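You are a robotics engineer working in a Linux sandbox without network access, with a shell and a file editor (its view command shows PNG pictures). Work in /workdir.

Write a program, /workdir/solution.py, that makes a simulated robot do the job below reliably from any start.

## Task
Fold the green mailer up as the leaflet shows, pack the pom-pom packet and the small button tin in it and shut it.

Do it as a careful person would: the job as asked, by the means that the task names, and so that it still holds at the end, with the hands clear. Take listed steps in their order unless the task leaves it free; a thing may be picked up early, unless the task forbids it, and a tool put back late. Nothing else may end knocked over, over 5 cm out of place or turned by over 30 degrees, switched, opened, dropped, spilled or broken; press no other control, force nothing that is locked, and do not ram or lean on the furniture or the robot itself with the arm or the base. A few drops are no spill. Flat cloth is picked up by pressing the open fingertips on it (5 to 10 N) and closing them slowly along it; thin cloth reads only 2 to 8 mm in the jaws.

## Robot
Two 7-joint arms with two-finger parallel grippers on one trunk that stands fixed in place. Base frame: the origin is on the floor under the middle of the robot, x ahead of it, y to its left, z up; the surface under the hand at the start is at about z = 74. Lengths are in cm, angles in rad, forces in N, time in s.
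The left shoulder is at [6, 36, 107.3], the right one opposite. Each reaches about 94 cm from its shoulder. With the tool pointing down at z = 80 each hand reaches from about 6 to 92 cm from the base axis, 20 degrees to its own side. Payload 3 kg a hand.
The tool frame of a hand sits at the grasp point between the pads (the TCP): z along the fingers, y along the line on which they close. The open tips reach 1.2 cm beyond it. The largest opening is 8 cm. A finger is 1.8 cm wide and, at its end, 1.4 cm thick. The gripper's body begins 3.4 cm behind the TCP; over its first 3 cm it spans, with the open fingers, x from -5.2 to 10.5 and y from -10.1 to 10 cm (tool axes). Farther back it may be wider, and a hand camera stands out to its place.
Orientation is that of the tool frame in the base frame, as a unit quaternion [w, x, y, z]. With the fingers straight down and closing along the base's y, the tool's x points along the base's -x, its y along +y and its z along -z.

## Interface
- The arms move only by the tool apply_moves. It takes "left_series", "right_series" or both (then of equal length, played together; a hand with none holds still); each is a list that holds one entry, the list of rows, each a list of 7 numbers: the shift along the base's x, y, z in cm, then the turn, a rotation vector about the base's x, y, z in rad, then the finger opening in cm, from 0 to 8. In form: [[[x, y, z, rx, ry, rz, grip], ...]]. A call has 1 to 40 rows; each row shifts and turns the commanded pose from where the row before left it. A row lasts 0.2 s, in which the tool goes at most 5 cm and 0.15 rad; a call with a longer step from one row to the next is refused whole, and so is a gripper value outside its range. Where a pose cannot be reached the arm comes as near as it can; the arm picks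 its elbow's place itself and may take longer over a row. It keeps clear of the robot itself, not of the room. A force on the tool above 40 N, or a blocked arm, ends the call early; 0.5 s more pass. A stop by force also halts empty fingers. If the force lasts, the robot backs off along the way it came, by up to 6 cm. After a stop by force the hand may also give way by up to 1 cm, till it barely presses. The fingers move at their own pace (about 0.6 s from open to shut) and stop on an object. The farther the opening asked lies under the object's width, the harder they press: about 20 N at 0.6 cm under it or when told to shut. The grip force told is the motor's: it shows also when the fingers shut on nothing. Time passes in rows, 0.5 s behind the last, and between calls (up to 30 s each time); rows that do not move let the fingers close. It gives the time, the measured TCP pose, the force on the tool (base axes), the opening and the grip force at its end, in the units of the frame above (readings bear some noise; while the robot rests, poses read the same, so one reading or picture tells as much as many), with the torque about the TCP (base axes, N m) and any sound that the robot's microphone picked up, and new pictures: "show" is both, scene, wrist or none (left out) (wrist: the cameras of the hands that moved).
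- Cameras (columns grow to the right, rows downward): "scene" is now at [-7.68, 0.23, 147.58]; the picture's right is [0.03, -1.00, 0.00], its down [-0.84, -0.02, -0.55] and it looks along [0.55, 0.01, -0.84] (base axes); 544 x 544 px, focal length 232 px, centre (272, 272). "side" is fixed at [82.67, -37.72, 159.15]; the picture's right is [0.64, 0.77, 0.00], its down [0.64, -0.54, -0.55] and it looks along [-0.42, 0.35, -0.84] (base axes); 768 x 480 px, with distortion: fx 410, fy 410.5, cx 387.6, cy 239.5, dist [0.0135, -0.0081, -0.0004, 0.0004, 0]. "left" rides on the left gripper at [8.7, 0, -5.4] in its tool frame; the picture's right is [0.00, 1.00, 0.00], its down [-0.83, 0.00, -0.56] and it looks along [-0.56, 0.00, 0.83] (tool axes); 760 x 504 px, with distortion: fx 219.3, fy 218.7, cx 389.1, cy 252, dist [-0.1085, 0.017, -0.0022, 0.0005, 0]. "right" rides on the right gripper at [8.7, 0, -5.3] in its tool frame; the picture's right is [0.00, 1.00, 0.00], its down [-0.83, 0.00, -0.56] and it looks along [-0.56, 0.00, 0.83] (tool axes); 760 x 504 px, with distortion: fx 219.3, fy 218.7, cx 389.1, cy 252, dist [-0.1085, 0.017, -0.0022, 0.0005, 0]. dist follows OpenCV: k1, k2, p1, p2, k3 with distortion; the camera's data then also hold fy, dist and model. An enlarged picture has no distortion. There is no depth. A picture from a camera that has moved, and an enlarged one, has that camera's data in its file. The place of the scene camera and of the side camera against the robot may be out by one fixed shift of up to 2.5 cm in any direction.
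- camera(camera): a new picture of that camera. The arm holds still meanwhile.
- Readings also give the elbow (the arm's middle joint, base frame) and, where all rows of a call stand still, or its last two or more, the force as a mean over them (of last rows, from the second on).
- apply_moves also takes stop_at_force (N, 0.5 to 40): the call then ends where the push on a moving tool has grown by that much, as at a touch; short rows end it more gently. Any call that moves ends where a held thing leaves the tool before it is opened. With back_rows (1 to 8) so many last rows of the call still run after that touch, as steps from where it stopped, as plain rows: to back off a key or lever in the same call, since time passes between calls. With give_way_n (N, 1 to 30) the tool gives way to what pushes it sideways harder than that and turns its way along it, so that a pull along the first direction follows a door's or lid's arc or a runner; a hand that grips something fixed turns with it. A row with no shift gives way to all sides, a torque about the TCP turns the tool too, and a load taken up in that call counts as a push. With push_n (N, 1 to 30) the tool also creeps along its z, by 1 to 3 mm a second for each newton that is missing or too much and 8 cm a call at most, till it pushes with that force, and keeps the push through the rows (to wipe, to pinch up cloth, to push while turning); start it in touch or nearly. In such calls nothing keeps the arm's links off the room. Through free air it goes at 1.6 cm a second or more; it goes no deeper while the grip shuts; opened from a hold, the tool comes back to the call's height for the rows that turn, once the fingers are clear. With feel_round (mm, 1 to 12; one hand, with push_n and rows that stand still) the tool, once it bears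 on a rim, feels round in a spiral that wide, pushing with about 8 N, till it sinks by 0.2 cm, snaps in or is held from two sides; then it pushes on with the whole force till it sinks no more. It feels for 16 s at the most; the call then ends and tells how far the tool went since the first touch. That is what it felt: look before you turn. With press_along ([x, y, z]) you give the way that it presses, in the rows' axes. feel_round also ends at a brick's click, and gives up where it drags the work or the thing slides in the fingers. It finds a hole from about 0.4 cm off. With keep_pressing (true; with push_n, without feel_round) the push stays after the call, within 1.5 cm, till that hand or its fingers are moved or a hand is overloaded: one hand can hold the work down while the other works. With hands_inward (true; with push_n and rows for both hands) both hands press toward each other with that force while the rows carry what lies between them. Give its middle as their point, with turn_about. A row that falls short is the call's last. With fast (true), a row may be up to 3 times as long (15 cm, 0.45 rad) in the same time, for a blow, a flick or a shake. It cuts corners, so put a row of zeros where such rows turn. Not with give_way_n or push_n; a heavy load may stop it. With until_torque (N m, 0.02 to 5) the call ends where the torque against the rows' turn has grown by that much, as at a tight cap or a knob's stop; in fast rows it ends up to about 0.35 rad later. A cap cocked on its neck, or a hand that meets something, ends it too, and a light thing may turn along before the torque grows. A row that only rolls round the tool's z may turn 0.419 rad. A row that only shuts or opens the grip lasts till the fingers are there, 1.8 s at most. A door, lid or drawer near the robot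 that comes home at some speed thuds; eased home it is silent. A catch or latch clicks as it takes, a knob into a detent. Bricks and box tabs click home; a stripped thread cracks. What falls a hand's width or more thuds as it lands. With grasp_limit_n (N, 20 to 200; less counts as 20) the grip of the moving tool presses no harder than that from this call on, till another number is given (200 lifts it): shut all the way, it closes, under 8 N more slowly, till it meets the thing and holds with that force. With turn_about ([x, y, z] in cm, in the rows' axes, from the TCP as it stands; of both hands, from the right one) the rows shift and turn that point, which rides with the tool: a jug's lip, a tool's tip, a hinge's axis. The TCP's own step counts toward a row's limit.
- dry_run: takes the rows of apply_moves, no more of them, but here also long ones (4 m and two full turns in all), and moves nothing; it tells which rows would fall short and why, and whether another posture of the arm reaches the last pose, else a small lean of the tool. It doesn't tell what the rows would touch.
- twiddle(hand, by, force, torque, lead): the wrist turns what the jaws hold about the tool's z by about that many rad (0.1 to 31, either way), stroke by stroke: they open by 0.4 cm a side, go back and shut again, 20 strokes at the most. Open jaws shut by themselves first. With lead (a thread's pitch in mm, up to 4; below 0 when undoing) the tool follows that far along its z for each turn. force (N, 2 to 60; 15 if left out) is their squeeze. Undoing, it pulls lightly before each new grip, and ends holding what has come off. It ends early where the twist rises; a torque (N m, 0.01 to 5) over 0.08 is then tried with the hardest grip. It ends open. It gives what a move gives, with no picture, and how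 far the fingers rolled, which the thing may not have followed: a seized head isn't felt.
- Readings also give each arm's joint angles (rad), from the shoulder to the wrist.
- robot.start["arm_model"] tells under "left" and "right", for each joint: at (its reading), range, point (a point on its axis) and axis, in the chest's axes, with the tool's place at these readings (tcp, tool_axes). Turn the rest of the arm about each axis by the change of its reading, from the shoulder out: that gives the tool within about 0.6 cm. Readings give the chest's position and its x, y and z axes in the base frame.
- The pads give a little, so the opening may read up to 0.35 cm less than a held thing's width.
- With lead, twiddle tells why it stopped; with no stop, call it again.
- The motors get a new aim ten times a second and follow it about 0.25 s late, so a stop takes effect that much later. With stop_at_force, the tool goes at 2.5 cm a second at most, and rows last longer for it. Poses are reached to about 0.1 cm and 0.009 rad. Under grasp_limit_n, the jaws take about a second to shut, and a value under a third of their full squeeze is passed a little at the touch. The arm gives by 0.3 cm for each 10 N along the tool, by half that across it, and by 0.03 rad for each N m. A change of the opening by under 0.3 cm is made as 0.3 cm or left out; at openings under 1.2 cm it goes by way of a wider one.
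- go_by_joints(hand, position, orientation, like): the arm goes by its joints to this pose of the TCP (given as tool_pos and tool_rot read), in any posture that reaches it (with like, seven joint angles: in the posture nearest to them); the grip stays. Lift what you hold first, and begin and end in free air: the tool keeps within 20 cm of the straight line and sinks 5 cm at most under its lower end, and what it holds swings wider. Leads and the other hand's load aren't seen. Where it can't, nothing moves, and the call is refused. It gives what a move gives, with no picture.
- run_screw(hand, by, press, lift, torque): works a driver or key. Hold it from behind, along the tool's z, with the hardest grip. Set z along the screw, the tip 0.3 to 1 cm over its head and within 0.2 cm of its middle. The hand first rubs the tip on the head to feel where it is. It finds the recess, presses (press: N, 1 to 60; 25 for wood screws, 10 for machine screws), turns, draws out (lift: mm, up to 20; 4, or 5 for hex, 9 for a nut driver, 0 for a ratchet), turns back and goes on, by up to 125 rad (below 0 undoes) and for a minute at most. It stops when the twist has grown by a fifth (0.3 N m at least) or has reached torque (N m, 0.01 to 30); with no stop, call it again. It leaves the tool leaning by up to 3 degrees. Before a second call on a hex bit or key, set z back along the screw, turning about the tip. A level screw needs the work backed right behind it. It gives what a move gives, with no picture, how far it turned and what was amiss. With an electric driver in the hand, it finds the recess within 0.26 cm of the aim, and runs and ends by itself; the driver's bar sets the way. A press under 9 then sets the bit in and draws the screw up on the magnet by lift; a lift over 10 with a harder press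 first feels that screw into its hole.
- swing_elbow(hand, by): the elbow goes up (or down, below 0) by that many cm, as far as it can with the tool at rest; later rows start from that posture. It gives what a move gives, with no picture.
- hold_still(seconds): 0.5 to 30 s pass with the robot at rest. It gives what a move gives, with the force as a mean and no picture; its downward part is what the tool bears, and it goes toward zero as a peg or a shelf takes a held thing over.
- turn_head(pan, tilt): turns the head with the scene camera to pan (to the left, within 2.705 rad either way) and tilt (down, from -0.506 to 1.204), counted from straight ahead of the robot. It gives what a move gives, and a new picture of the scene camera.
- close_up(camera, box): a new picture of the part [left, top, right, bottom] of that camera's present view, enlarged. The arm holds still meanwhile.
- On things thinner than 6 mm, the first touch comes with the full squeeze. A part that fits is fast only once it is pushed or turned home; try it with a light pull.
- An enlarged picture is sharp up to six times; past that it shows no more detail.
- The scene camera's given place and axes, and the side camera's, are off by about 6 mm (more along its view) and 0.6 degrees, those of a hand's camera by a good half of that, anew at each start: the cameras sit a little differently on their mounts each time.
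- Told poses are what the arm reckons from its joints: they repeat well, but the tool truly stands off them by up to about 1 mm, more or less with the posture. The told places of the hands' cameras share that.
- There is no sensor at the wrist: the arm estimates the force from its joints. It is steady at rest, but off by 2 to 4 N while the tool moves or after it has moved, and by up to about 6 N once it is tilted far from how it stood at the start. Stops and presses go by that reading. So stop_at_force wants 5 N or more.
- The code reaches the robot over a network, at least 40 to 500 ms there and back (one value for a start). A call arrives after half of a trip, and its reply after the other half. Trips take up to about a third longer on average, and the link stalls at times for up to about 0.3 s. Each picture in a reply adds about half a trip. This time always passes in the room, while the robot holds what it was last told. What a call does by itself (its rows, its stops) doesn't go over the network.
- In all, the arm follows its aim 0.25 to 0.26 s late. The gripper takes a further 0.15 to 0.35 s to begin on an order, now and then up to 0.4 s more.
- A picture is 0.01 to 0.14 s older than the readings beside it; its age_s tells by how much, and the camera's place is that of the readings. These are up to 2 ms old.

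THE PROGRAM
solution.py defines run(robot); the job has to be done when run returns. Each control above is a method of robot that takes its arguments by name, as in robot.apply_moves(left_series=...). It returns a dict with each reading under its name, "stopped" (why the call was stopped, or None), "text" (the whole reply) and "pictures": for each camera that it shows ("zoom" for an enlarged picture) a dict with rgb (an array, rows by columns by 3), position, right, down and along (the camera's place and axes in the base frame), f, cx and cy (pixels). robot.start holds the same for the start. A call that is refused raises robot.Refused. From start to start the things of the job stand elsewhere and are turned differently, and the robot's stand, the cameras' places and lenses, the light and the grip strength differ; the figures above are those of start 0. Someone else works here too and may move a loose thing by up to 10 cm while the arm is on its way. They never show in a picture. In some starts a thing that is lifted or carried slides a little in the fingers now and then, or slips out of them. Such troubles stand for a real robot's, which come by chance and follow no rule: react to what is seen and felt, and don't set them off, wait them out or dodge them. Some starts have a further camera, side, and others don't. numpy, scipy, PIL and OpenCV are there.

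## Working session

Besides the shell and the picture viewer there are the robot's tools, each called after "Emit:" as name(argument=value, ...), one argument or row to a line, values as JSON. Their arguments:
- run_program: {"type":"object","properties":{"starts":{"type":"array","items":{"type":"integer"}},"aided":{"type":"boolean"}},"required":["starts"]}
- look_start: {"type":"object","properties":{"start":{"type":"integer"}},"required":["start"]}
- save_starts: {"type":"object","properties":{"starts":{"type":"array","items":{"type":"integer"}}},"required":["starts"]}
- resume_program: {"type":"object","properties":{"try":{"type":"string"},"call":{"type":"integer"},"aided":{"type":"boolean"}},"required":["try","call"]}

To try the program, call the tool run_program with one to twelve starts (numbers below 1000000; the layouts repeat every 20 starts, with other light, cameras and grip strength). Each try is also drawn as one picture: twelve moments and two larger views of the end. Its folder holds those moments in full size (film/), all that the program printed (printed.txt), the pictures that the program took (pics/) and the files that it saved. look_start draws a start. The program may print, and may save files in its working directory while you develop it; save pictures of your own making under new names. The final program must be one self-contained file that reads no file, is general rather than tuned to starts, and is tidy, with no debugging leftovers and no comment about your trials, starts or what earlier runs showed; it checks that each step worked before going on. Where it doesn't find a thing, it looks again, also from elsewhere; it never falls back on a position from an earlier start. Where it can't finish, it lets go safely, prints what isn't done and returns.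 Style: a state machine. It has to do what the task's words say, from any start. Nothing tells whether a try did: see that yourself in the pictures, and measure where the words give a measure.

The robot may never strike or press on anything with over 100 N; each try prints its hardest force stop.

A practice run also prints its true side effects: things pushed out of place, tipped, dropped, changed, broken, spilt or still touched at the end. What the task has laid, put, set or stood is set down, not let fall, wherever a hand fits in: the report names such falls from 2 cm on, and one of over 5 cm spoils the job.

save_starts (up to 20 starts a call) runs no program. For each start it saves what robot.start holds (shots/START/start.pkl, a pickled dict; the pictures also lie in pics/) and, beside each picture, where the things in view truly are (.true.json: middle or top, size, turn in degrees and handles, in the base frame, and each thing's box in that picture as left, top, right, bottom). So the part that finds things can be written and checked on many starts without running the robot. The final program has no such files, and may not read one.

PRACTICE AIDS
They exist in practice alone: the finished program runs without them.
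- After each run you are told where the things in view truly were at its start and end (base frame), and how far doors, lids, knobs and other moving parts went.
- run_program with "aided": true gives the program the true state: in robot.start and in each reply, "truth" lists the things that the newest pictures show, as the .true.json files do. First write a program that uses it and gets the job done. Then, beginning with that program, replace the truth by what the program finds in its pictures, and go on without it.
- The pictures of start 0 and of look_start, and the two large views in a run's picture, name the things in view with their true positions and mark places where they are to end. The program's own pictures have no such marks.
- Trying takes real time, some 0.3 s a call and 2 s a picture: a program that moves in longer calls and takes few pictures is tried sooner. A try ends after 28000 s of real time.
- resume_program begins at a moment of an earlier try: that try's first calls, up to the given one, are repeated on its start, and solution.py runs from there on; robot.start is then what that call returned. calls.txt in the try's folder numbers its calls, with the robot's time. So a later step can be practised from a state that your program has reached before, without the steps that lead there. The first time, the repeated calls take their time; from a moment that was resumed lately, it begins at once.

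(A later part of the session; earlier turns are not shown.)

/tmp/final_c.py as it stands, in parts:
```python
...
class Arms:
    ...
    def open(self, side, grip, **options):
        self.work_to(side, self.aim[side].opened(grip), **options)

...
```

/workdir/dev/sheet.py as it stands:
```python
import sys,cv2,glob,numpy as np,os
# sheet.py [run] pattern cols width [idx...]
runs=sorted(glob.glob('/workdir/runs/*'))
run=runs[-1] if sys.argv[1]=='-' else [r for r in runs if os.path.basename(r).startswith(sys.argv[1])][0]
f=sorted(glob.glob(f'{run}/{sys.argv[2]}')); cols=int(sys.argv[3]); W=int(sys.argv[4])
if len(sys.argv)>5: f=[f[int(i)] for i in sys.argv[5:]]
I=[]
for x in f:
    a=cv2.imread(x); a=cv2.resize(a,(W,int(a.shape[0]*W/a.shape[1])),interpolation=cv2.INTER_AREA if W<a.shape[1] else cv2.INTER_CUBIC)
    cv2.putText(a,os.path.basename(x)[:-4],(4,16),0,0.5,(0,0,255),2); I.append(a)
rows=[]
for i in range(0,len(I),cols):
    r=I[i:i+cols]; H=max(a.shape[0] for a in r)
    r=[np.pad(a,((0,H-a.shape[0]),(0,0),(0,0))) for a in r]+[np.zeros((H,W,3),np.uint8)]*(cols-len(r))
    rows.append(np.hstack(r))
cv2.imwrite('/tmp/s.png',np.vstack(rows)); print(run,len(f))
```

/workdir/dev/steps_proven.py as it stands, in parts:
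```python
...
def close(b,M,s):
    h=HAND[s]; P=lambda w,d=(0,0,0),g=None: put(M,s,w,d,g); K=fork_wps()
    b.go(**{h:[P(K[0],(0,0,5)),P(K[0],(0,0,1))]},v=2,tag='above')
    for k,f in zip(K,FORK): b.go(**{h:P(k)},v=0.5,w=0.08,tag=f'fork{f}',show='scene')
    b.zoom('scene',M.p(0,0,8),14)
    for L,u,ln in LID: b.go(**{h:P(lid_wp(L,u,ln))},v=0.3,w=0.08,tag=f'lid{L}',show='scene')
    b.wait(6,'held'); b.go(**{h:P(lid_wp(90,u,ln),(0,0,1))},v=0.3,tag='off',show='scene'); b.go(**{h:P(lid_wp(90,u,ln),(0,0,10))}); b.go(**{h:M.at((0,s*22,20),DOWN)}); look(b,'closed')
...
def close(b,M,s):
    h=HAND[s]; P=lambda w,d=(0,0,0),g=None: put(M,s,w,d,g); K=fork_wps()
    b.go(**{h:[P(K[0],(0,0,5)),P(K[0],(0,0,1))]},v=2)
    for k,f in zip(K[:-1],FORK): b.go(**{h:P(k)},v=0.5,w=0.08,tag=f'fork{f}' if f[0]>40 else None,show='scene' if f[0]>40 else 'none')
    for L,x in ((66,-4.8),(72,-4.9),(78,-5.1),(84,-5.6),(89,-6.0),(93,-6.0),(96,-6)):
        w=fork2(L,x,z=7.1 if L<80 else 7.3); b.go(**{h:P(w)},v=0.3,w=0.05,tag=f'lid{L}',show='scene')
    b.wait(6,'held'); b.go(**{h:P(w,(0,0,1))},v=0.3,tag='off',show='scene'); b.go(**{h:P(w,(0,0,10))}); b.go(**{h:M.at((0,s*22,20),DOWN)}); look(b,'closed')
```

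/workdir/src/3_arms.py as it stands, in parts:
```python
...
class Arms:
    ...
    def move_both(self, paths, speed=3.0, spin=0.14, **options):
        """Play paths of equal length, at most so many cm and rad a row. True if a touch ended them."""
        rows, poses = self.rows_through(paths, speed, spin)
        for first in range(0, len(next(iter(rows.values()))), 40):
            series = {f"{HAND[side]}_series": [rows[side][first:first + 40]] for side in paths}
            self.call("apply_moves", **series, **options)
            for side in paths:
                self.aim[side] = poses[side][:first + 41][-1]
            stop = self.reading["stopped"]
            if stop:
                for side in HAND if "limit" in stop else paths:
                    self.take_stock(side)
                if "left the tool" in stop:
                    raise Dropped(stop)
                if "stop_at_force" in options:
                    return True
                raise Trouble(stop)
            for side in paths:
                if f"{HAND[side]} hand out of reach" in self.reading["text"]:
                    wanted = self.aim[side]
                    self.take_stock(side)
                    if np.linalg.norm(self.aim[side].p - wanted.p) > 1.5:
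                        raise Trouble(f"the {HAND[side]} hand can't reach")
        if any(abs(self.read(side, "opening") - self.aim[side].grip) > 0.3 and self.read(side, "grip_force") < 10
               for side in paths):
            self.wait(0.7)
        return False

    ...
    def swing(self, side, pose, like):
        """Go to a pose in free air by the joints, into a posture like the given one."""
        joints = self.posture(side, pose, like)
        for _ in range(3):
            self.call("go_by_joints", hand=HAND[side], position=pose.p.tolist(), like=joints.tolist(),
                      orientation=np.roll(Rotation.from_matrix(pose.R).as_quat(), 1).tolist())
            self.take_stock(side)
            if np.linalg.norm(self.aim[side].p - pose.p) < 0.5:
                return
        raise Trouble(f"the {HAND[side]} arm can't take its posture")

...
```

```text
truly, at the end (base frame, cm): green mailer middle [52.2, 0.4, 74.1], turned -91.0 degrees; pom-pom packet middle [52.6, 3.4, 75.2], turned -2.0 degrees; green mailer inside top [52.6, 0.4, 74.3], turned -91.0 degrees; small button tin middle [51.8, -2.7, 75.2], turned -47.0 degrees; green mailer left wall top middle [52.3, 9.4, 80.5], turned to 88.2 degrees (shut 90.0, open 0.0); green mailer right wall top middle [52.1, -8.6, 80.4], turned to 92.3 degrees (shut 90.0, open 0.0); end board middle [50.5, 45.3, 79.1], turned -90.0 degrees; green mailer left front ear middle [49.1, 9.4, 77.2], turned to 89.5 degrees (shut 90.0, open 0.0); green mailer left outer wall middle [52.3, 9.7, 77.3], turned to 89.6 degrees (shut 90.0, open 0.0); green mailer left lid wing middle [52.4, 8.5, 77.9], turned to 91.5 degrees (shut 90.0, open 0.0); green mailer left inner wall middle [52.3, 9.0, 77.4], turned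 to 91.1 degrees (shut 90.0, open 0.0); green mailer right outer wall middle [52.1, -9.0, 77.3], turned to 89.6 degrees (shut 90.0, open 0.0); green mailer right front ear middle [48.9, -8.6, 77.2], turned to 89.5 degrees (shut 90.0, open 0.0); green mailer right lid wing middle [52.2, -7.7, 77.9], turned to 92.9 degrees (shut 90.0, open 0.0); green mailer right inner wall middle [52.1, -8.3, 77.3], turned to 87.0 degrees (shut 90.0, open 0.0); green mailer left back ear middle [55.4, 9.3, 77.1], turned to 89.5 degrees (shut 90.0, open 0.0)
truly, parts that move: green mailer right inner wall turns from 90 (shut) to 0 (open) degrees: 0 at the start, 0 to 109.8 on the way, 87 at the end; green mailer right wall top turns from 90 (shut) to 0 (open) degrees: 0 at the start, -0.2 to 97.3 on the way, 92.3 at the end; green mailer left lid wing turns from 90 (shut) to 0 (open) degrees: 0 at the start, -3.4 to 156.9 on the way, 91.5 at the end; green mailer right back ear turns from 90 (shut) to 0 (open) degrees: 0 at the start, -43.5 to 161 on the way, 89.5 at the end; green mailer right outer wall turns from 90 (shut) to 0 (open) degrees: -0 at the start, -0.2 to 90.4 on the way, 89.6 at the end; green mailer left back ear turns from 90 (shut) to 0 (open) degrees: 0 at the start, -43.5 to 156.5 on the way, 89.5 at the end; green mailer right lid wing turns from 90 (shut) to 0 (open) degrees: 0 at the start, 0 to 159.4 on the way, 92.9 at the end; green mailer left inner wall turns from 90 (shut) to 0 (open) degrees: 0 at the start, 0 to 110.3 on the way, 91.1 at the end
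The mailer is folded, packed and shut.

start 158: the program ran to its end; ended at 1079 s after 569 calls; force stops 0; side effects: none; picture: runs/097_start158/film.png
truly, at the start (base frame, cm): green mailer middle [49.8, 8.2, 74.1], turned -87.0 degrees; pom-pom packet middle [60.0, 35.6, 74.9], turned -105.0 degrees; green mailer inside top [50.2, 8.2, 74.3], turned -87.0 degrees; small button tin middle [48.8, -37.9, 74.9], turned 73.0 degrees; green mailer left inner wall middle [48.9, 27.6, 74.1], turned to 0.0 degrees (shut 90.0, open 0.0); green mailer left wall top middle [49.1, 24.1, 74.1], turned to 0.0 degrees (shut 90.0, open 0.0); green mailer right inner wall middle [50.8, -11.2, 74.1], turned to 0.0 degrees (shut 90.0, open 0.0); green mailer left outer wall middle [49.2, 20.6, 74.1], turned to -0.0 degrees (shut 90.0, open 0.0); mailer leaflet middle [87.2, -6.8, 87.3], turned -99.0 degrees; green mailer left back ear middle [58.0, 20.1, 74.1], turned to 0.0 degrees (shut 90.0, open 0.0); green mailer right back ear middle [59.0, -2.9, 74.1], turned to 0.0 degrees (shut 90.0, open 0.0); green mailer right wall top middle [50.6, -7.8, 74.1], turned to 0.0 degrees (shut 90.0, open 0.0); green mailer right lid wing middle [67.8, -1.5, 74.1], turned to 0.0 degrees (shut 90.0, open 0.0); green mailer left front ear middle [40.6, 19.2, 74.1], turned to -0.0 degrees (shut 90.0, open 0.0); green mailer right outer wall middle [50.4, -4.3, 74.1], turned to -0.0 degrees (shut 90.0, open 0.0); green mailer left lid wing middle [66.8, 19.5, 74.1], turned to 0.0 degrees (shut 90.0, open 0.0)
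truly, at the end (base frame, cm): green mailer middle [52.4, -0.2, 74.1], turned -90.0 degrees; pom-pom packet middle [52.5, 2.6, 75.2], turned -179.0 degrees; green mailer inside top [52.8, -0.2, 74.3], turned -90.0 degrees; small button tin middle [52.1, -3.3, 75.2], turned 71.0 degrees; green mailer right wall top middle [52.3, -9.2, 80.5], turned to 89.8 degrees (shut 90.0, open 0.0); green mailer left wall top middle [52.4, 8.8, 80.4], turned to 91.3 degrees (shut 90.0, open 0.0); green mailer right outer wall middle [52.3, -9.6, 77.3], turned to 89.6 degrees (shut 90.0, open 0.0); green mailer right front ear middle [49.1, -9.2, 77.2], turned to 89.5 degrees (shut 90.0, open 0.0); green mailer left front ear middle [49.3, 8.8, 77.2], turned to 89.5 degrees (shut 90.0, open 0.0); green mailer left outer wall middle [52.4, 9.1, 77.3], turned to 89.6 degrees (shut 90.0, open 0.0); green mailer right inner wall middle [52.3, -8.9, 77.4], turned to 89.5 degrees (shut 90.0, open 0.0); green mailer right lid wing middle [52.4, -8.3, 77.9], turned to 93.7 degrees (shut 90.0, open 0.0); green mailer left lid wing middle [52.6, 7.8, 77.9], turned to 93.1 degrees (shut 90.0, open 0.0); green mailer left inner wall middle [52.4, 8.4, 77.3], turned to 88.0 degrees (shut 90.0, open 0.0); green mailer right back ear middle [55.4, -9.3, 77.1], turned to 89.5 degrees (shut 90.0, open 0.0); green mailer left back ear middle [55.5, 8.8, 77.1], turned to 89.5 degrees (shut 90.0, open 0.0)
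truly, parts that move: green mailer left inner wall turns from 90 (shut) to 0 (open) degrees: 0 at the start, 0 to 106.3 on the way, 88 at the end; green mailer left wall top turns from 90 (shut) to 0 (open) degrees: 0 at the start, -0.2 to 99.5 on the way, 91.3 at the end; green mailer right inner wall turns from 90 (shut) to 0 (open) degrees: 0 at the start, 0 to 108.6 on the way, 89.5 at the end; green mailer left outer wall turns from 90 (shut) to 0 (open) degrees: -0 at the start, -0.9 to 90.4 on the way, 89.6 at the end; green mailer left back ear turns from 90 (shut) to 0 (open) degrees: 0 at the start, -43.9 to 157.9 on the way, 89.5 at the end; green mailer right back ear turns from 90 (shut) to 0 (open) degrees: 0 at the start, -43.9 to 158.3 on the way, 89.5 at the end; green mailer right wall top turns from 90 (shut) to 0 (open) degrees: 0 at the start, -0.1 to 99.2 on the way, 89.8 at the end; green mailer right lid wing turns from 90 (shut) to 0 (open) degrees: 0 at the start, -0.1 to 160.5 on the way, 93.7 at the end
Trying to pack the pom-pom packet: stopped in row 11 (left hand): the held thing left the tool; the commanded pose is now the measured one
Trying to pack the button tin: the button tin isn't under the hand
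The mailer is folded, packed and shut.

start 159: the program ran to its end; ended at 1252 s after 597 calls; force stops 0; side effects: none; picture: runs/097_start159/film.png
truly, at the start (base frame, cm): green mailer middle [63.3, 7.2, 74.1], turned 125.0 degrees; pom-pom packet middle [65.0, 31.4, 74.9], turned -134.0 degrees; green mailer inside top [63.0, 6.9, 74.3], turned 125.0 degrees; small button tin middle [57.2, -29.2, 74.9], turned 42.0 degrees; green mailer right front ear middle [63.9, 21.6, 74.1], turned to -0.0 degrees (shut 90.0, open 0.0); end board middle [60.5, 45.3, 79.1], turned -90.0 degrees; green mailer right wall top middle [54.2, 20.3, 74.1], turned to 0.0 degrees (shut 90.0, open 0.0); green mailer right inner wall middle [52.3, 23.2, 74.1], turned to 0.0 degrees (shut 90.0, open 0.0); green mailer right outer wall middle [56.2, 17.5, 74.1], turned to -0.0 degrees (shut 90.0, open 0.0); green mailer left lid wing middle [54.9, -11.4, 74.1], turned to 0.0 degrees (shut 90.0, open 0.0); green mailer front wall middle [70.5, 12.2, 74.1], turned to 0.0 degrees (shut 90.0, open 0.0); green mailer left back ear middle [62.7, -7.2, 74.1], turned to 0.0 degrees (shut 90.0, open 0.0); green mailer right back ear middle [49.7, 11.7, 74.1], turned to 0.0 degrees (shut 90.0, open 0.0); locking pin middle [66.3, 53.7, 76.6], turned -90.0 degrees; rod rest middle [60.5, 52.5, 75.5], turned -90.0 degrees; green mailer tuck flap middle [42.1, -7.4, 74.1], turned to -0.0 degrees (shut 90.0, open 0.0)
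truly, at the end (base frame, cm): green mailer middle [52.0, 0.1, 74.1], turned -87.0 degrees; pom-pom packet middle [51.8, 3.0, 75.2], turned -176.0 degrees; green mailer inside top [52.4, 0.1, 74.3], turned -87.0 degrees; small button tin middle [51.9, -2.8, 75.2], turned 45.0 degrees; green mailer left wall top middle [51.5, 9.1, 80.4], turned to 91.0 degrees (shut 90.0, open 0.0); green mailer right wall top middle [52.5, -8.9, 80.4], turned to 90.7 degrees (shut 90.0, open 0.0); green mailer left outer wall middle [51.5, 9.5, 77.3], turned to 89.6 degrees (shut 90.0, open 0.0); green mailer right front ear middle [49.3, -9.1, 77.2], turned to 89.5 degrees (shut 90.0, open 0.0); green mailer left front ear middle [48.3, 8.9, 77.2], turned to 89.5 degrees (shut 90.0, open 0.0); green mailer right outer wall middle [52.5, -9.2, 77.3], turned to 89.6 degrees (shut 90.0, open 0.0); green mailer left lid wing middle [51.7, 8.2, 77.9], turned to 92.9 degrees (shut 90.0, open 0.0); green mailer left inner wall middle [51.5, 8.7, 77.3], turned to 88.3 degrees (shut 90.0, open 0.0); green mailer right lid wing middle [52.6, -8.0, 77.9], turned to 91.4 degrees (shut 90.0, open 0.0); green mailer right inner wall middle [52.5, -8.5, 77.3], turned to 88.7 degrees (shut 90.0, open 0.0); green mailer left back ear middle [54.6, 9.3, 77.1], turned to 89.5 degrees (shut 90.0, open 0.0); green mailer right back ear middle [55.6, -8.7, 77.1], turned to 89.5 degrees (shut 90.0, open 0.0)
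truly, parts that move: green mailer right front ear turns from 90 (shut) to 0 (open) degrees: -0 at the start, -40.8 to 140.2 on the way, 89.5 at the end; green mailer right wall top turns from 90 (shut) to 0 (open) degrees: 0 at the start, -0.1 to 99.2 on the way, 90.7 at the end; green mailer right inner wall turns from 90 (shut) to 0 (open) degrees: 0 at the start, 0 to 112.1 on the way, 88.7 at the end; green mailer right outer wall turns from 90 (shut) to 0 (open) degrees: -0 at the start, -0.2 to 90.4 on the way, 89.6 at the end; green mailer left lid wing turns from 90 (shut) to 0 (open) degrees: 0 at the start, -2.8 to 158.8 on the way, 92.9 at the end; green mailer front wall turns from 90 (shut) to 0 (open) degrees: 0 at the start, 0 to 150.1 on the way, 89.3 at the end; green mailer left back ear turns from 90 (shut) to 0 (open) degrees: 0 at the start, -45.3 to 154.9 on the way, 89.5 at the end; green mailer right back ear turns from 90 (shut) to 0 (open) degrees: 0 at the start, -45.3 to 157.7 on the way, 89.5 at the end
Trying to make room for the blank: the pom-pom packet isn't under the hand
The mailer is folded, packed and shut.

start 160: the program ran to its end; ended at 1264 s after 563 calls; force stops 0; side effects: none; picture: runs/097_start160/film.png
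truly, at the start (base frame, cm): green mailer middle [44.3, -0.1, 74.1], turned -133.0 degrees; pom-pom packet middle [39.4, 29.7, 74.9], turned -112.0 degrees; green mailer inside top [44.5, -0.4, 74.3], turned -133.0 degrees; small button tin middle [53.0, -28.9, 74.9], turned 17.0 degrees; green mailer left inner wall middle [57.5, 14.0, 74.1], turned to 0.0 degrees (shut 90.0, open 0.0); green mailer left wall top middle [55.2, 11.5, 74.1], turned to 0.0 degrees (shut 90.0, open 0.0); green mailer left front ear middle [45.8, 14.2, 74.1], turned to -0.0 degrees (shut 90.0, open 0.0); end board middle [50.5, 50.3, 79.1], turned -90.0 degrees; green mailer left outer wall middle [52.8, 9.0, 74.1], turned to -0.0 degrees (shut 90.0, open 0.0); green mailer tuck flap middle [63.0, -17.7, 74.1], turned to -0.0 degrees (shut 90.0, open 0.0); green mailer lid middle [57.0, -12.1, 74.1], turned to -0.0 degrees (shut 90.0, open 0.0); green mailer right lid wing middle [49.8, -19.8, 74.1], turned to 0.0 degrees (shut 90.0, open 0.0); mailer leaflet middle [86.3, -12.8, 87.3], turned -90.0 degrees; green mailer left back ear middle [58.4, 2.3, 74.1], turned to 0.0 degrees (shut 90.0, open 0.0); green mailer left lid wing middle [64.2, -4.4, 74.1], turned to 0.0 degrees (shut 90.0, open 0.0); green mailer back wall middle [50.7, -6.2, 74.1], turned to -0.0 degrees (shut 90.0, open 0.0)
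truly, at the end (base frame, cm): green mailer middle [52.2, 0.3, 74.1], turned -90.0 degrees; pom-pom packet middle [52.5, 3.3, 75.2], turned 180.0 degrees; green mailer inside top [52.6, 0.3, 74.3], turned -90.0 degrees; small button tin middle [52.2, -2.6, 75.2], turned 17.0 degrees; green mailer left wall top middle [52.2, 9.3, 80.5], turned to 88.5 degrees (shut 90.0, open 0.0); green mailer right wall top middle [52.2, -8.8, 80.4], turned to 90.6 degrees (shut 90.0, open 0.0); green mailer left outer wall middle [52.2, 9.6, 77.3], turned to 89.6 degrees (shut 90.0, open 0.0); green mailer left front ear middle [49.1, 9.3, 77.2], turned to 89.5 degrees (shut 90.0, open 0.0); green mailer right outer wall middle [52.2, -9.1, 77.3], turned to 89.6 degrees (shut 90.0, open 0.0); green mailer left lid wing middle [52.4, 8.3, 77.9], turned to 92.6 degrees (shut 90.0, open 0.0); green mailer left inner wall middle [52.2, 8.9, 77.4], turned to 90.9 degrees (shut 90.0, open 0.0); green mailer right front ear middle [49.0, -8.8, 77.2], turned to 89.5 degrees (shut 90.0, open 0.0); green mailer right lid wing middle [52.3, -7.8, 77.9], turned to 92.7 degrees (shut 90.0, open 0.0); green mailer right inner wall middle [52.2, -8.4, 77.3], turned to 88.7 degrees (shut 90.0, open 0.0); green mailer left back ear middle [55.3, 9.3, 77.1], turned to 89.5 degrees (shut 90.0, open 0.0); green mailer right back ear middle [55.3, -8.8, 77.1], turned to 89.5 degrees (shut 90.0, open 0.0)
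truly, parts that move: green mailer left inner wall turns from 90 (shut) to 0 (open) degrees: 0 at the start, 0 to 110.2 on the way, 90.9 at the end; green mailer left wall top turns from 90 (shut) to 0 (open) degrees: 0 at the start, -0.2 to 99.6 on the way, 88.5 at the end; green mailer left front ear turns from 90 (shut) to 0 (open) degrees: -0 at the start, -37.3 to 138.2 on the way, 89.5 at the end; green mailer left outer wall turns from 90 (shut) to 0 (open) degrees: -0 at the start, -0.7 to 90.4 on the way, 89.6 at the end; green mailer tuck flap turns from 90 (shut) to 0 (open) degrees: -0 at the start, -0 to 114.8 on the way, 88.1 at the end; green mailer lid turns from 90 (shut) to 0 (open) degrees: -0 at the start, -40.3 to 91.5 on the way, 91.5 at the end; green mailer right lid wing turns from 90 (shut) to 0 (open) degrees: 0 at the start, 0 to 158.3 on the way, 92.7 at the end; green mailer left back ear turns from 90 (shut) to 0 (open) degrees: 0 at the start, -43.6 to 155.2 on the way, 89.5 at the end
The mailer is folded, packed and shut.

start 161: the program ran to its end; ended at 1118 s after 526 calls; force stops 0; side effects: none; picture: runs/097_start161/film.png
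truly, at the start (base frame, cm): green mailer middle [39.3, 3.2, 74.1], turned -61.0 degrees; pom-pom packet middle [45.2, 46.1, 74.9], turned -170.0 degrees; green mailer inside top [39.7, 3.4, 74.3], turned -61.0 degrees; small button tin middle [37.2, -24.9, 74.9], turned 80.0 degrees; green mailer right inner wall middle [48.8, -13.7, 74.1], turned to 0.0 degrees (shut 90.0, open 0.0); green mailer right wall top middle [47.2, -10.7, 74.1], turned to 0.0 degrees (shut 90.0, open 0.0); green mailer right outer wall middle [45.5, -7.7, 74.1], turned to -0.0 degrees (shut 90.0, open 0.0); green mailer left lid wing middle [49.5, 21.0, 74.1], turned to 0.0 degrees (shut 90.0, open 0.0); green mailer right back ear middle [52.5, -2.6, 74.1], turned to 0.0 degrees (shut 90.0, open 0.0); green mailer right front ear middle [37.4, -11.0, 74.1], turned to -0.0 degrees (shut 90.0, open 0.0); end board middle [45.5, 60.3, 79.1], turned -90.0 degrees; green mailer right lid wing middle [59.7, 2.6, 74.1], turned to 0.0 degrees (shut 90.0, open 0.0); green mailer tuck flap middle [61.8, 15.8, 74.1], turned to -0.0 degrees (shut 90.0, open 0.0); green mailer left back ear middle [41.3, 17.5, 74.1], turned to 0.0 degrees (shut 90.0, open 0.0); green mailer lid middle [54.6, 11.8, 74.1], turned to -0.0 degrees (shut 90.0, open 0.0); green mailer back wall middle [47.0, 7.5, 74.1], turned to -0.0 degrees (shut 90.0, open 0.0)
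truly, at the end (base frame, cm): green mailer middle [52.4, -0.2, 74.1], turned -89.0 degrees; pom-pom packet middle [52.3, 2.7, 75.2], turned -179.0 degrees; green mailer inside top [52.8, -0.2, 74.3], turned -89.0 degrees; small button tin middle [52.9, -3.2, 75.2], turned 81.0 degrees; green mailer right wall top middle [52.6, -9.2, 80.4], turned to 91.1 degrees (shut 90.0, open 0.0); green mailer left wall top middle [52.3, 8.8, 80.5], turned to 90.1 degrees (shut 90.0, open 0.0); green mailer right front ear middle [49.5, -9.3, 77.2], turned to 89.5 degrees (shut 90.0, open 0.0); green mailer right outer wall middle [52.6, -9.5, 77.3], turned to 89.6 degrees (shut 90.0, open 0.0); green mailer left outer wall middle [52.3, 9.2, 77.3], turned to 89.6 degrees (shut 90.0, open 0.0); green mailer left front ear middle [49.1, 8.8, 77.2], turned to 89.5 degrees (shut 90.0, open 0.0); green mailer right lid wing middle [52.7, -8.3, 77.9], turned to 93.0 degrees (shut 90.0, open 0.0); green mailer right inner wall middle [52.6, -8.8, 77.3], turned to 88.2 degrees (shut 90.0, open 0.0); green mailer left lid wing middle [52.4, 7.9, 77.9], turned to 92.0 degrees (shut 90.0, open 0.0); green mailer left inner wall middle [52.3, 8.5, 77.4], turned to 89.2 degrees (shut 90.0, open 0.0); green mailer left back ear middle [55.4, 8.9, 77.1], turned to 89.5 degrees (shut 90.0, open 0.0); green mailer right back ear middle [55.7, -9.1, 77.1], turned to 89.5 degrees (shut 90.0, open 0.0)
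truly, parts that move: green mailer right inner wall turns from 90 (shut) to 0 (open) degrees: 0 at the start, -0.1 to 109.7 on the way, 88.2 at the end; green mailer right wall top turns from 90 (shut) to 0 (open) degrees: 0 at the start, -0.1 to 98.8 on the way, 91.1 at the end; green mailer right outer wall turns from 90 (shut) to 0 (open) degrees: -0 at the start, -0.2 to 90.4 on the way, 89.6 at the end; green mailer left lid wing turns from 90 (shut) to 0 (open) degrees: 0 at the start, -2.2 to 157.2 on the way, 92 at the end; green mailer right back ear turns from 90 (shut) to 0 (open) degrees: 0 at the start, -41.3 to 156.3 on the way, 89.5 at the end; green mailer right front ear turns from 90 (shut) to 0 (open) degrees: -0 at the start, -39.9 to 139.9 on the way, 89.5 at the end; green mailer right lid wing turns from 90 (shut) to 0 (open) degrees: 0 at the start, 0 to 159.1 on the way, 93 at the end; green mailer tuck flap turns from 90 (shut) to 0 (open) degrees: -0 at the start, -0 to 113.2 on the way, 88.1 at the end
The mailer is folded, packed and shut.

start 162: the program ran to its end; ended at 1129 s after 559 calls; force stops 1, the hardest at 40 N; side effects: none; picture: runs/097_start162/film.png
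truly, at the start (base frame, cm): green mailer middle [49.3, 6.8, 74.1], turned -38.0 degrees; pom-pom packet middle [41.4, 33.7, 74.9], turned 85.0 degrees; green mailer inside top [49.5, 7.1, 74.3], turned -38.0 degrees; small button tin middle [42.7, -17.1, 74.9], turned -135.0 degrees; green mailer right front ear middle [53.0, -7.1, 74.1], turned to -0.0 degrees (shut 90.0, open 0.0); green mailer front wall middle [43.9, -0.1, 74.1], turned to 0.0 degrees (shut 90.0, open 0.0); green mailer right outer wall middle [59.1, -0.9, 74.1], turned to -0.0 degrees (shut 90.0, open 0.0); green mailer right wall top middle [61.9, -3.1, 74.1], turned to 0.0 degrees (shut 90.0, open 0.0); green mailer right inner wall middle [64.6, -5.2, 74.1], turned to 0.0 degrees (shut 90.0, open 0.0); green mailer left front ear middle [34.9, 7.1, 74.1], turned to -0.0 degrees (shut 90.0, open 0.0); green mailer right back ear middle [63.7, 6.5, 74.1], turned to 0.0 degrees (shut 90.0, open 0.0); green mailer back wall middle [54.7, 13.8, 74.1], turned to -0.0 degrees (shut 90.0, open 0.0); green mailer left outer wall middle [39.4, 14.5, 74.1], turned to -0.0 degrees (shut 90.0, open 0.0); green mailer tuck flap middle [65.2, 27.0, 74.1], turned to -0.0 degrees (shut 90.0, open 0.0); green mailer left lid wing middle [51.8, 27.1, 74.1], turned to 0.0 degrees (shut 90.0, open 0.0); green mailer left wall top middle [36.7, 16.7, 74.1], turned to 0.0 degrees (shut 90.0, open 0.0)
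truly, at the end (base frame, cm): green mailer middle [52.0, 0.0, 74.1], turned -89.0 degrees; pom-pom packet middle [52.2, 3.0, 75.2], turned 1.0 degrees; green mailer inside top [52.4, 0.0, 74.3], turned -89.0 degrees; small button tin middle [52.6, -2.9, 75.2], turned -135.0 degrees; green mailer left wall top middle [51.8, 9.0, 80.4], turned to 91.8 degrees (shut 90.0, open 0.0); green mailer right wall top middle [52.1, -9.0, 80.4], turned to 91.1 degrees (shut 90.0, open 0.0); green mailer left outer wall middle [51.8, 9.4, 77.3], turned to 89.6 degrees (shut 90.0, open 0.0); green mailer right front ear middle [48.9, -9.1, 77.2], turned to 89.5 degrees (shut 90.0, open 0.0); green mailer right outer wall middle [52.1, -9.3, 77.3], turned to 89.6 degrees (shut 90.0, open 0.0); green mailer left front ear middle [48.6, 9.0, 77.2], turned to 89.5 degrees (shut 90.0, open 0.0); green mailer left inner wall middle [51.8, 8.7, 77.3], turned to 87.5 degrees (shut 90.0, open 0.0); green mailer left lid wing middle [51.9, 8.0, 77.9], turned to 94.7 degrees (shut 90.0, open 0.0); green mailer right inner wall middle [52.1, -8.6, 77.3], turned to 88.2 degrees (shut 90.0, open 0.0); green mailer right lid wing middle [52.2, -8.0, 77.9], turned to 93.9 degrees (shut 90.0, open 0.0); green mailer left back ear middle [54.9, 9.1, 77.1], turned to 89.5 degrees (shut 90.0, open 0.0); green mailer right back ear middle [55.2, -8.9, 77.1], turned to 89.5 degrees (shut 90.0, open 0.0)
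truly, parts that move: green mailer right front ear turns from 90 (shut) to 0 (open) degrees: -0 at the start, -39.9 to 139.6 on the way, 89.5 at the end; green mailer front wall turns from 90 (shut) to 0 (open) degrees: 0 at the start, 0 to 149.8 on the way, 89.3 at the end; green mailer right outer wall turns from 90 (shut) to 0 (open) degrees: -0 at the start, -0.2 to 90.4 on the way, 89.6 at the end; green mailer right wall top turns from 90 (shut) to 0 (open) degrees: 0 at the start, -0.1 to 98.8 on the way, 91.1 at the end; green mailer right inner wall turns from 90 (shut) to 0 (open) degrees: 0 at the start, 0 to 111.3 on the way, 88.2 at the end; green mailer left front ear turns from 90 (shut) to 0 (open) degrees: -0 at the start, -39.9 to 140.6 on the way, 89.5 at the end; green mailer right back ear turns from 90 (shut) to 0 (open) degrees: 0 at the start, -39.9 to 158 on the way, 89.5 at the end; green mailer back wall turns from 90 (shut) to 0 (open) degrees: -0 at the start, -0.1 to 151.3 on the way, 91 at the end
The mailer is folded, packed and shut.

start 164: the program ran to its end; ended at 1307 s after 602 calls; force stops 0; side effects: none; picture: runs/097_start164/film.png
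truly, at the start (base frame, cm): green mailer middle [62.1, 2.3, 74.1], turned 54.0 degrees; pom-pom packet middle [64.1, 29.1, 74.9], turned -32.0 degrees; green mailer inside top [61.8, 2.5, 74.3], turned 54.0 degrees; small button tin middle [64.0, -24.5, 74.9], turned -9.0 degrees; green mailer right lid wing middle [54.1, 21.1, 74.1], turned to 0.0 degrees (shut 90.0, open 0.0); green mailer tuck flap middle [41.3, 17.3, 74.1], turned to -0.0 degrees (shut 90.0, open 0.0); green mailer left inner wall middle [50.7, -13.5, 74.1], turned to 0.0 degrees (shut 90.0, open 0.0); green mailer left wall top middle [52.7, -10.7, 74.1], turned to 0.0 degrees (shut 90.0, open 0.0); green mailer lid middle [48.0, 12.5, 74.1], turned to -0.0 degrees (shut 90.0, open 0.0); green mailer left front ear middle [62.4, -12.1, 74.1], turned to -0.0 degrees (shut 90.0, open 0.0); green mailer left outer wall middle [54.8, -7.9, 74.1], turned to -0.0 degrees (shut 90.0, open 0.0); green mailer right back ear middle [61.8, 16.7, 74.1], turned to 0.0 degrees (shut 90.0, open 0.0); green mailer left back ear middle [48.4, -2.0, 74.1], turned to 0.0 degrees (shut 90.0, open 0.0); green mailer back wall middle [55.0, 7.4, 74.1], turned to -0.0 degrees (shut 90.0, open 0.0); green mailer front wall middle [69.2, -2.9, 74.1], turned to 0.0 degrees (shut 90.0, open 0.0); green mailer left lid wing middle [41.8, 4.0, 74.1], turned to 0.0 degrees (shut 90.0, open 0.0)
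truly, at the end (base frame, cm): green mailer middle [52.4, 0.0, 74.1], turned -88.0 degrees; pom-pom packet middle [52.5, 2.9, 75.2], turned 2.0 degrees; green mailer inside top [52.8, 0.0, 74.3], turned -88.0 degrees; small button tin middle [52.9, -2.8, 75.2], turned -6.0 degrees; green mailer left wall top middle [52.0, 9.0, 80.5], turned to 87.9 degrees (shut 90.0, open 0.0); green mailer right wall top middle [52.7, -9.0, 80.4], turned to 92.2 degrees (shut 90.0, open 0.0); green mailer left outer wall middle [52.0, 9.4, 77.3], turned to 89.6 degrees (shut 90.0, open 0.0); green mailer right front ear middle [49.5, -9.1, 77.2], turned to 89.5 degrees (shut 90.0, open 0.0); green mailer left front ear middle [48.9, 8.9, 77.2], turned to 89.5 degrees (shut 90.0, open 0.0); green mailer right outer wall middle [52.7, -9.3, 77.3], turned to 89.6 degrees (shut 90.0, open 0.0); green mailer left inner wall middle [52.1, 8.6, 77.4], turned to 91.4 degrees (shut 90.0, open 0.0); green mailer left lid wing middle [52.2, 8.1, 77.9], turned to 93.8 degrees (shut 90.0, open 0.0); green mailer right lid wing middle [52.8, -8.0, 77.9], turned to 93.6 degrees (shut 90.0, open 0.0); green mailer right inner wall middle [52.7, -8.6, 77.3], turned to 87.2 degrees (shut 90.0, open 0.0); green mailer left back ear middle [55.1, 9.1, 77.1], turned to 89.5 degrees (shut 90.0, open 0.0); green mailer right back ear middle [55.8, -8.9, 77.1], turned to 89.5 degrees (shut 90.0, open 0.0)
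truly, parts that move: green mailer right lid wing turns from 90 (shut) to 0 (open) degrees: 0 at the start, -0.1 to 160 on the way, 93.6 at the end; green mailer tuck flap turns from 90 (shut) to 0 (open) degrees: -0 at the start, -0 to 115.5 on the way, 88.1 at the end; green mailer left inner wall turns from 90 (shut) to 0 (open) degrees: 0 at the start, 0 to 110 on the way, 91.4 at the end; green mailer left wall top turns from 90 (shut) to 0 (open) degrees: 0 at the start, -0.2 to 99.6 on the way, 87.9 at the end; green mailer lid turns from 90 (shut) to 0 (open) degrees: -0 at the start, -39.9 to 91.5 on the way, 91.5 at the end; green mailer left front ear turns from 90 (shut) to 0 (open) degrees: -0 at the start, -38.9 to 138.6 on the way, 89.5 at the end; green mailer left outer wall turns from 90 (shut) to 0 (open) degrees: -0 at the start, -0.2 to 90.4 on the way, 89.6 at the end; green mailer right back ear turns from 90 (shut) to 0 (open) degrees: 0 at the start, -39.5 to 161 on the way, 89.5 at the end
The mailer is folded, packed and shut.
```

```bash
cd /workdir; sed -n 100,169p runs/097_start154/calls.txt | tr '\n' ';' | sed 's/apply_moves/am/g; s/go_by_joints/gbj/g'; echo; ls runs/097_start154/pics runs/097_start154/film | tr '\n' ' '
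```

```text
100 164.9 s am;101 165.7 s am;102 166.6 s am;103 167.4 s am;104 168.9 s am;105 174.5 s am;106 180.6 s am;107 187.2 s hold_still;108 191.0 s am;109 192.5 s am;110 193.7 s am;111 196.0 s gbj;112 198.5 s gbj;113 198.7 s close_up;114 202.0 s gbj;115 203.3 s am;116 206.3 s am;117 206.5 s close_up;118 209.7 s am;119 211.0 s am;120 212.4 s am;121 215.0 s am;122 215.2 s close_up;123 216.9 s am;124 219.1 s am;125 221.6 s gbj;126 224.9 s gbj;127 226.0 s am;128 228.0 s am;129 228.2 s close_up;130 231.3 s am;131 232.6 s am;132 233.9 s am;133 235.6 s gbj;134 237.2 s am;135 239.6 s am;136 239.8 s close_up;137 241.3 s am;138 242.1 s am;139 243.3 s hold_still;140 245.1 s am;141 245.9 s am;142 246.8 s am;143 252.8 s am;144 258.4 s hold_still;145 261.6 s am;146 263.1 s am;147 264.5 s am;148 266.7 s gbj;149 270.3 s am;150 271.4 s am;151 272.6 s am;152 274.7 s am;153 277.6 s gbj;154 278.6 s am;155 278.8 s close_up;156 279.4 s close_up;157 280.1 s close_up;158 281.7 s am;159 282.7 s am;160 282.9 s close_up;161 283.5 s close_up;162 284.1 s close_up;163 285.7 s am;164 286.8 s am;165 286.9 s close_up;166 287.5 s close_up;167 288.1 s close_up;168 289.7 s am;169 290.7 s am;
runs/097_start154/film: 00_0s.png 01_17s.png 02_34s.png 03_51s.png 04_68s.png 05_92s.png 06_117s.png 07_140s.png 08_175s.png 09_210s.png 10_247s.png 11_291s.png  runs/097_start154/pics: 000_left.json 000_left.png 000_right.json 000_right.png 000_scene.json 000_scene.png 000_side.json 000_side.png 002_scene.json 002_scene.png 005_left.json 005_left.png 009_left.json 009_left.png 013_left.json 013_left.png 015_zoom.json 015_zoom.png 017_zoom.json 017_zoom.png 021_left.json 021_left.png 025_left.json 025_left.png 039_zoom.json 039_zoom.png 040_zoom.json 040_zoom.png 046_right.json 046_right.png 049_right.json 049_right.png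 063_zoom.json 063_zoom.png 064_zoom.json 064_zoom.png 078_zoom.json 078_zoom.png 094_zoom.json 094_zoom.png 108_zoom.json 108_zoom.png 109_zoom.json 109_zoom.png 110_zoom.json 110_zoom.png 117_zoom.json 117_zoom.png 139_zoom.json 139_zoom.png 143_zoom.json 143_zoom.png 149_zoom.json 149_zoom.png 157_zoom.json 157_zoom.png 165_zoom.json 165_zoom.png 187_zoom.json 187_zoom.png 188_zoom.json 188_zoom.png 189_zoom.json 189_zoom.png 192_zoom.json 192_zoom.png 193_zoom.json 193_zoom.png 194_zoom.json 194_zoom.png 197_zoom.json 197_zoom.png 198_zoom.json 198_zoom.png 199_zoom.json 199_zoom.png 
```

View /workdir/runs/097_start154/film.png

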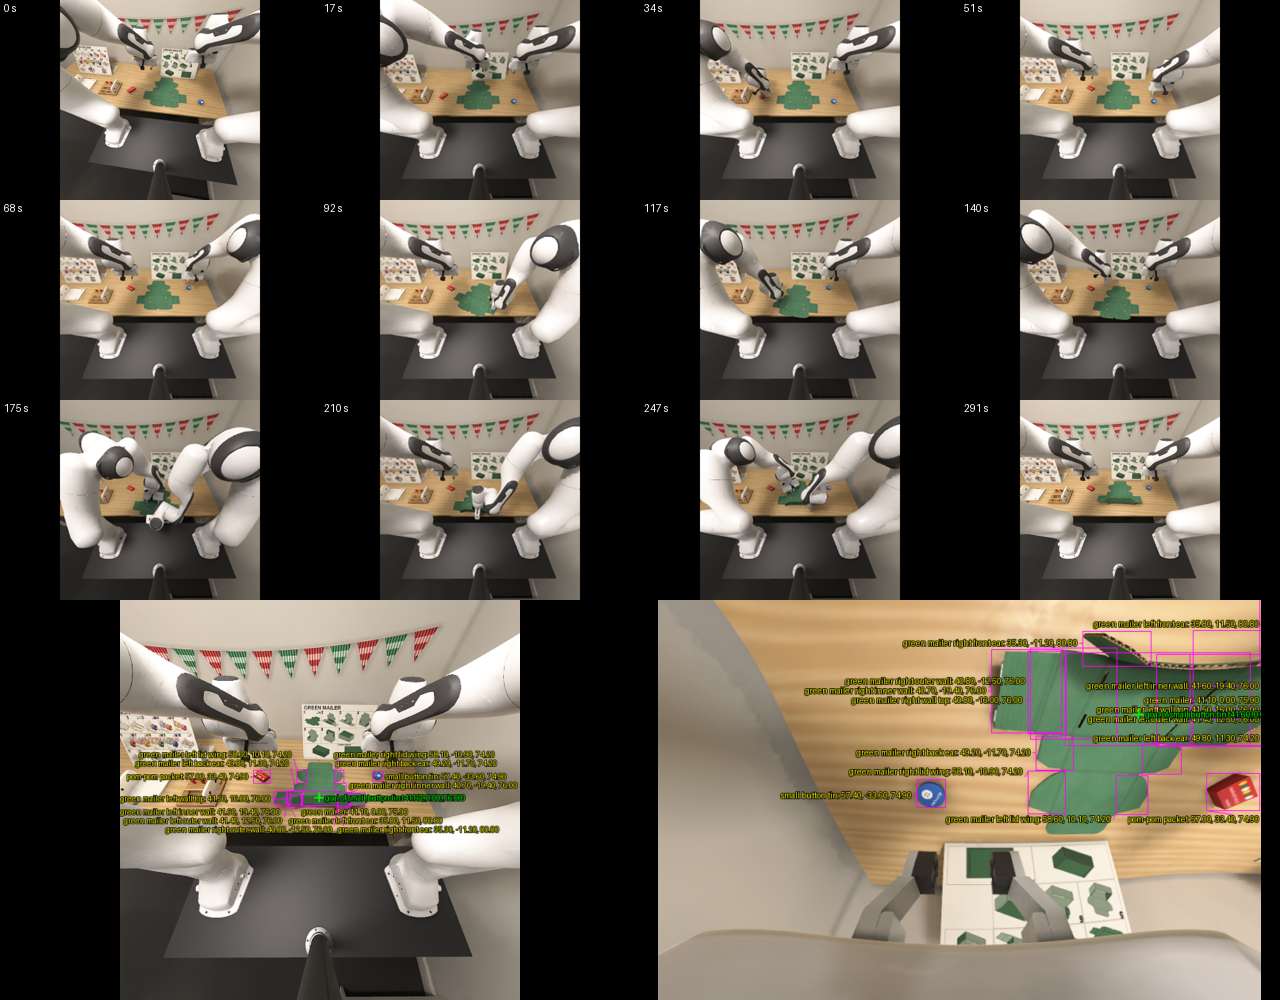

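```bash
cd /workdir; cat > solution.py <<'E'
import numpy as np
def run(robot):
    s = robot.start
    f = open('log.txt','w')
    f.write(s['text'][:1500]+'\n')
    for cam in ('left','right'):
        o = robot.camera(camera=cam)
    o = robot.close_up(camera='scene', box=[200,170,350,320])
    for t in o.get('truth') or []:
        if any(k in t['name'] for k in ('back wall','front wall')) or t['name'] in ('green mailer','green mailer lid'): f.write(str({k:t[k] for k in t if k in ('name','centre','now','tilt','yaw')})+'\n')
    f.close()
E
```

```text
(no output)
```

Emit:
resume_program(
  try="097_start154",
  call=144,
  aided=true,
)

```text
start 154: the program ran to its end; ended at 259 s after 3 calls; force stops 0; side effects: kit mailer front is still touched; kit mailer back is still touched; picture: runs/098_start154/film.png
truly, at the start (base frame, cm): green mailer middle [41.5, 1.4, 74.1], turned -90.0 degrees; pom-pom packet middle [45.9, 38.7, 74.9], turned 144.0 degrees; green mailer inside top [41.9, 1.4, 74.3], turned -90.0 degrees; small button tin middle [38.8, -35.1, 74.9], turned -34.0 degrees; green mailer left back ear middle [50.3, 12.9, 74.1], turned to 0.0 degrees (shut 90.0, open 0.0); green mailer left lid wing middle [59.1, 11.8, 74.1], turned to 0.0 degrees (shut 90.0, open 0.0); green mailer left inner wall middle [41.6, 20.8, 74.1], turned to 0.0 degrees (shut 90.0, open 0.0); green mailer left wall top middle [41.6, 17.4, 74.1], turned to 0.0 degrees (shut 90.0, open 0.0); green mailer left outer wall middle [41.6, 13.9, 74.1], turned to -0.0 degrees (shut 90.0, open 0.0); green mailer back wall middle [50.4, 1.4, 74.1], turned to -0.0 degrees (shut 90.0, open 0.0); green mailer lid middle [59.0, 1.3, 74.1], turned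 to -0.0 degrees (shut 90.0, open 0.0); green mailer left front ear middle [32.9, 13.0, 74.1], turned to -0.0 degrees (shut 90.0, open 0.0); green mailer right inner wall middle [41.4, -18.0, 74.1], turned to 0.0 degrees (shut 90.0, open 0.0); green mailer right back ear middle [50.1, -10.1, 74.1], turned to 0.0 degrees (shut 90.0, open 0.0); green mailer right wall top middle [41.4, -14.6, 74.1], turned to 0.0 degrees (shut 90.0, open 0.0); green mailer tuck flap middle [67.3, 1.3, 74.1], turned to -0.0 degrees (shut 90.0, open 0.0)
truly, at the end (base frame, cm): green mailer middle [43.3, -0.5, 79.0], turned -85.0 degrees; pom-pom packet middle [57.0, 33.4, 74.9], turned -125.0 degrees; green mailer inside top [43.7, -0.5, 78.8], turned -85.0 degrees; small button tin middle [57.4, -33.6, 74.9], turned -34.0 degrees; green mailer left back ear middle [49.2, 11.3, 74.3], turned to 2.8 degrees (shut 90.0, open 0.0); green mailer right front ear middle [41.5, -11.7, 86.7], turned to -19.7 degrees (shut 90.0, open 0.0); green mailer back wall middle [50.3, -0.1, 74.7], turned to 44.5 degrees (shut 90.0, open 0.0); green mailer left lid wing middle [58.0, 11.1, 74.2], turned to 2.7 degrees (shut 90.0, open 0.0); green mailer front wall middle [41.3, -0.3, 85.7], turned to 78.2 degrees (shut 90.0, open 0.0); green mailer lid middle [58.9, 0.6, 74.6], turned to 2.7 degrees (shut 90.0, open 0.0); green mailer left outer wall middle [42.3, 11.9, 78.5], turned to 1.2 degrees (shut 90.0, open 0.0); green mailer right outer wall middle [44.4, -12.9, 79.7], turned to -0.0 degrees (shut 90.0, open 0.0); green mailer left wall top middle [42.0, 15.4, 78.3], turned to -0.0 degrees (shut 90.0, open 0.0); green mailer right wall top middle [44.7, -16.4, 79.8], turned to -0.1 degrees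 (shut 90.0, open 0.0); green mailer left inner wall middle [41.8, 18.8, 78.2], turned to 0.0 degrees (shut 90.0, open 0.0); green mailer right inner wall middle [45.0, -19.8, 80.0], turned to 0.0 degrees (shut 90.0, open 0.0)
truly, parts that move: green mailer left back ear turns from 90 (shut) to 0 (open) degrees: 0 at the start, 0 to 2.8 on the way, 2.8 at the end; green mailer left lid wing turns from 90 (shut) to 0 (open) degrees: 0 at the start, 0 to 2.7 on the way, 2.7 at the end; green mailer left inner wall turns from 90 (shut) to 0 (open) degrees: 0 at the start, 0 to 0 on the way, 0 at the end; green mailer left wall top turns from 90 (shut) to 0 (open) degrees: 0 at the start, 0 to 0 on the way, -0 at the end; green mailer left outer wall turns from 90 (shut) to 0 (open) degrees: -0 at the start, -0 to 1.2 on the way, 1.2 at the end; green mailer back wall turns from 90 (shut) to 0 (open) degrees: -0 at the start, -0 to 44.5 on the way, 44.5 at the end; green mailer lid turns from 90 (shut) to 0 (open) degrees: -0 at the start, -0 to 2.8 on the way, 2.7 at the end; green mailer left front ear turns from 90 (shut) to 0 (open) degrees: -0 at the start, -40.7 to -0 on the way, -19.7 at the end
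```

```bash
cd /workdir; cp /tmp/final_c.py solution.py; cat runs/098_start154/log.txt; python3 dev/sheet.py 098_start154 'pics/*.png' 3 520; ls runs/098_start154/pics | grep png
```

```text
time_s: 258.4
left_tool_pos: [51.42, 7.28, 75.93]
left_tool_rot: [-0.295, -0.243, 0.913, -0.139]
left_contact_force: [0.7, -1.8, 16.6]
left_mean force: [0.82, -1.89, 16.41]
left_ft_torque: [0.03, -0.26, 0.24]
left_opening: 0.0
left_grip_force: 18.4
left_joint angles: [0.058, 0.721, 0.365, 1.983, 0.452, 0.862, 0.534]
left_elbow: [32.4, 31.51, 125.91]
right_tool_pos: [44.07, -7.54, 89.42]
right_tool_rot: [-0.068, -0.665, 0.701, 0.248]
right_contact_force: [-3.0, -1.0, -1.5]
right_mean force: [-3.05, -0.76, -1.5]
right_ft_torque: [-0.1, 0.08, 0.06]
right_opening: 0.3
right_grip_force: 23.1
right_joint angles: [-0.042, 0.246, 0.553, 2.292, 0.398, 0.944, -1.288]
right_elbow: [20.71, -32.29, 136.19]
chest position: [-0.03, -0.02, 107.3]
chest axes: [[1.0, 0.0, 0.0002], [0.0, 1.0, 0.0001], [-0.0002, -0.0001, 1.0]]
head pan, tilt: [-0.002, 0.97]
{'name': 'green mailer', 'centre': [43.3, -0.5, 79.0], 'yaw': -85.0, 'tilt': 47}
{'name': 'green mailer back wall', 'centre': [50.3, -0.1, 74.7], 'now': 44.5}
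{'name': 'green mailer front wall', 'centre': [41.3, -0.3, 85.7], 'now': 78.2}
{'name': 'green mailer lid', 'centre': [58.9, 0.6, 74.6], 'now': 2.7}
/workdir/runs/098_start154 3
177_left.png
178_right.png
179_zoom.png
```

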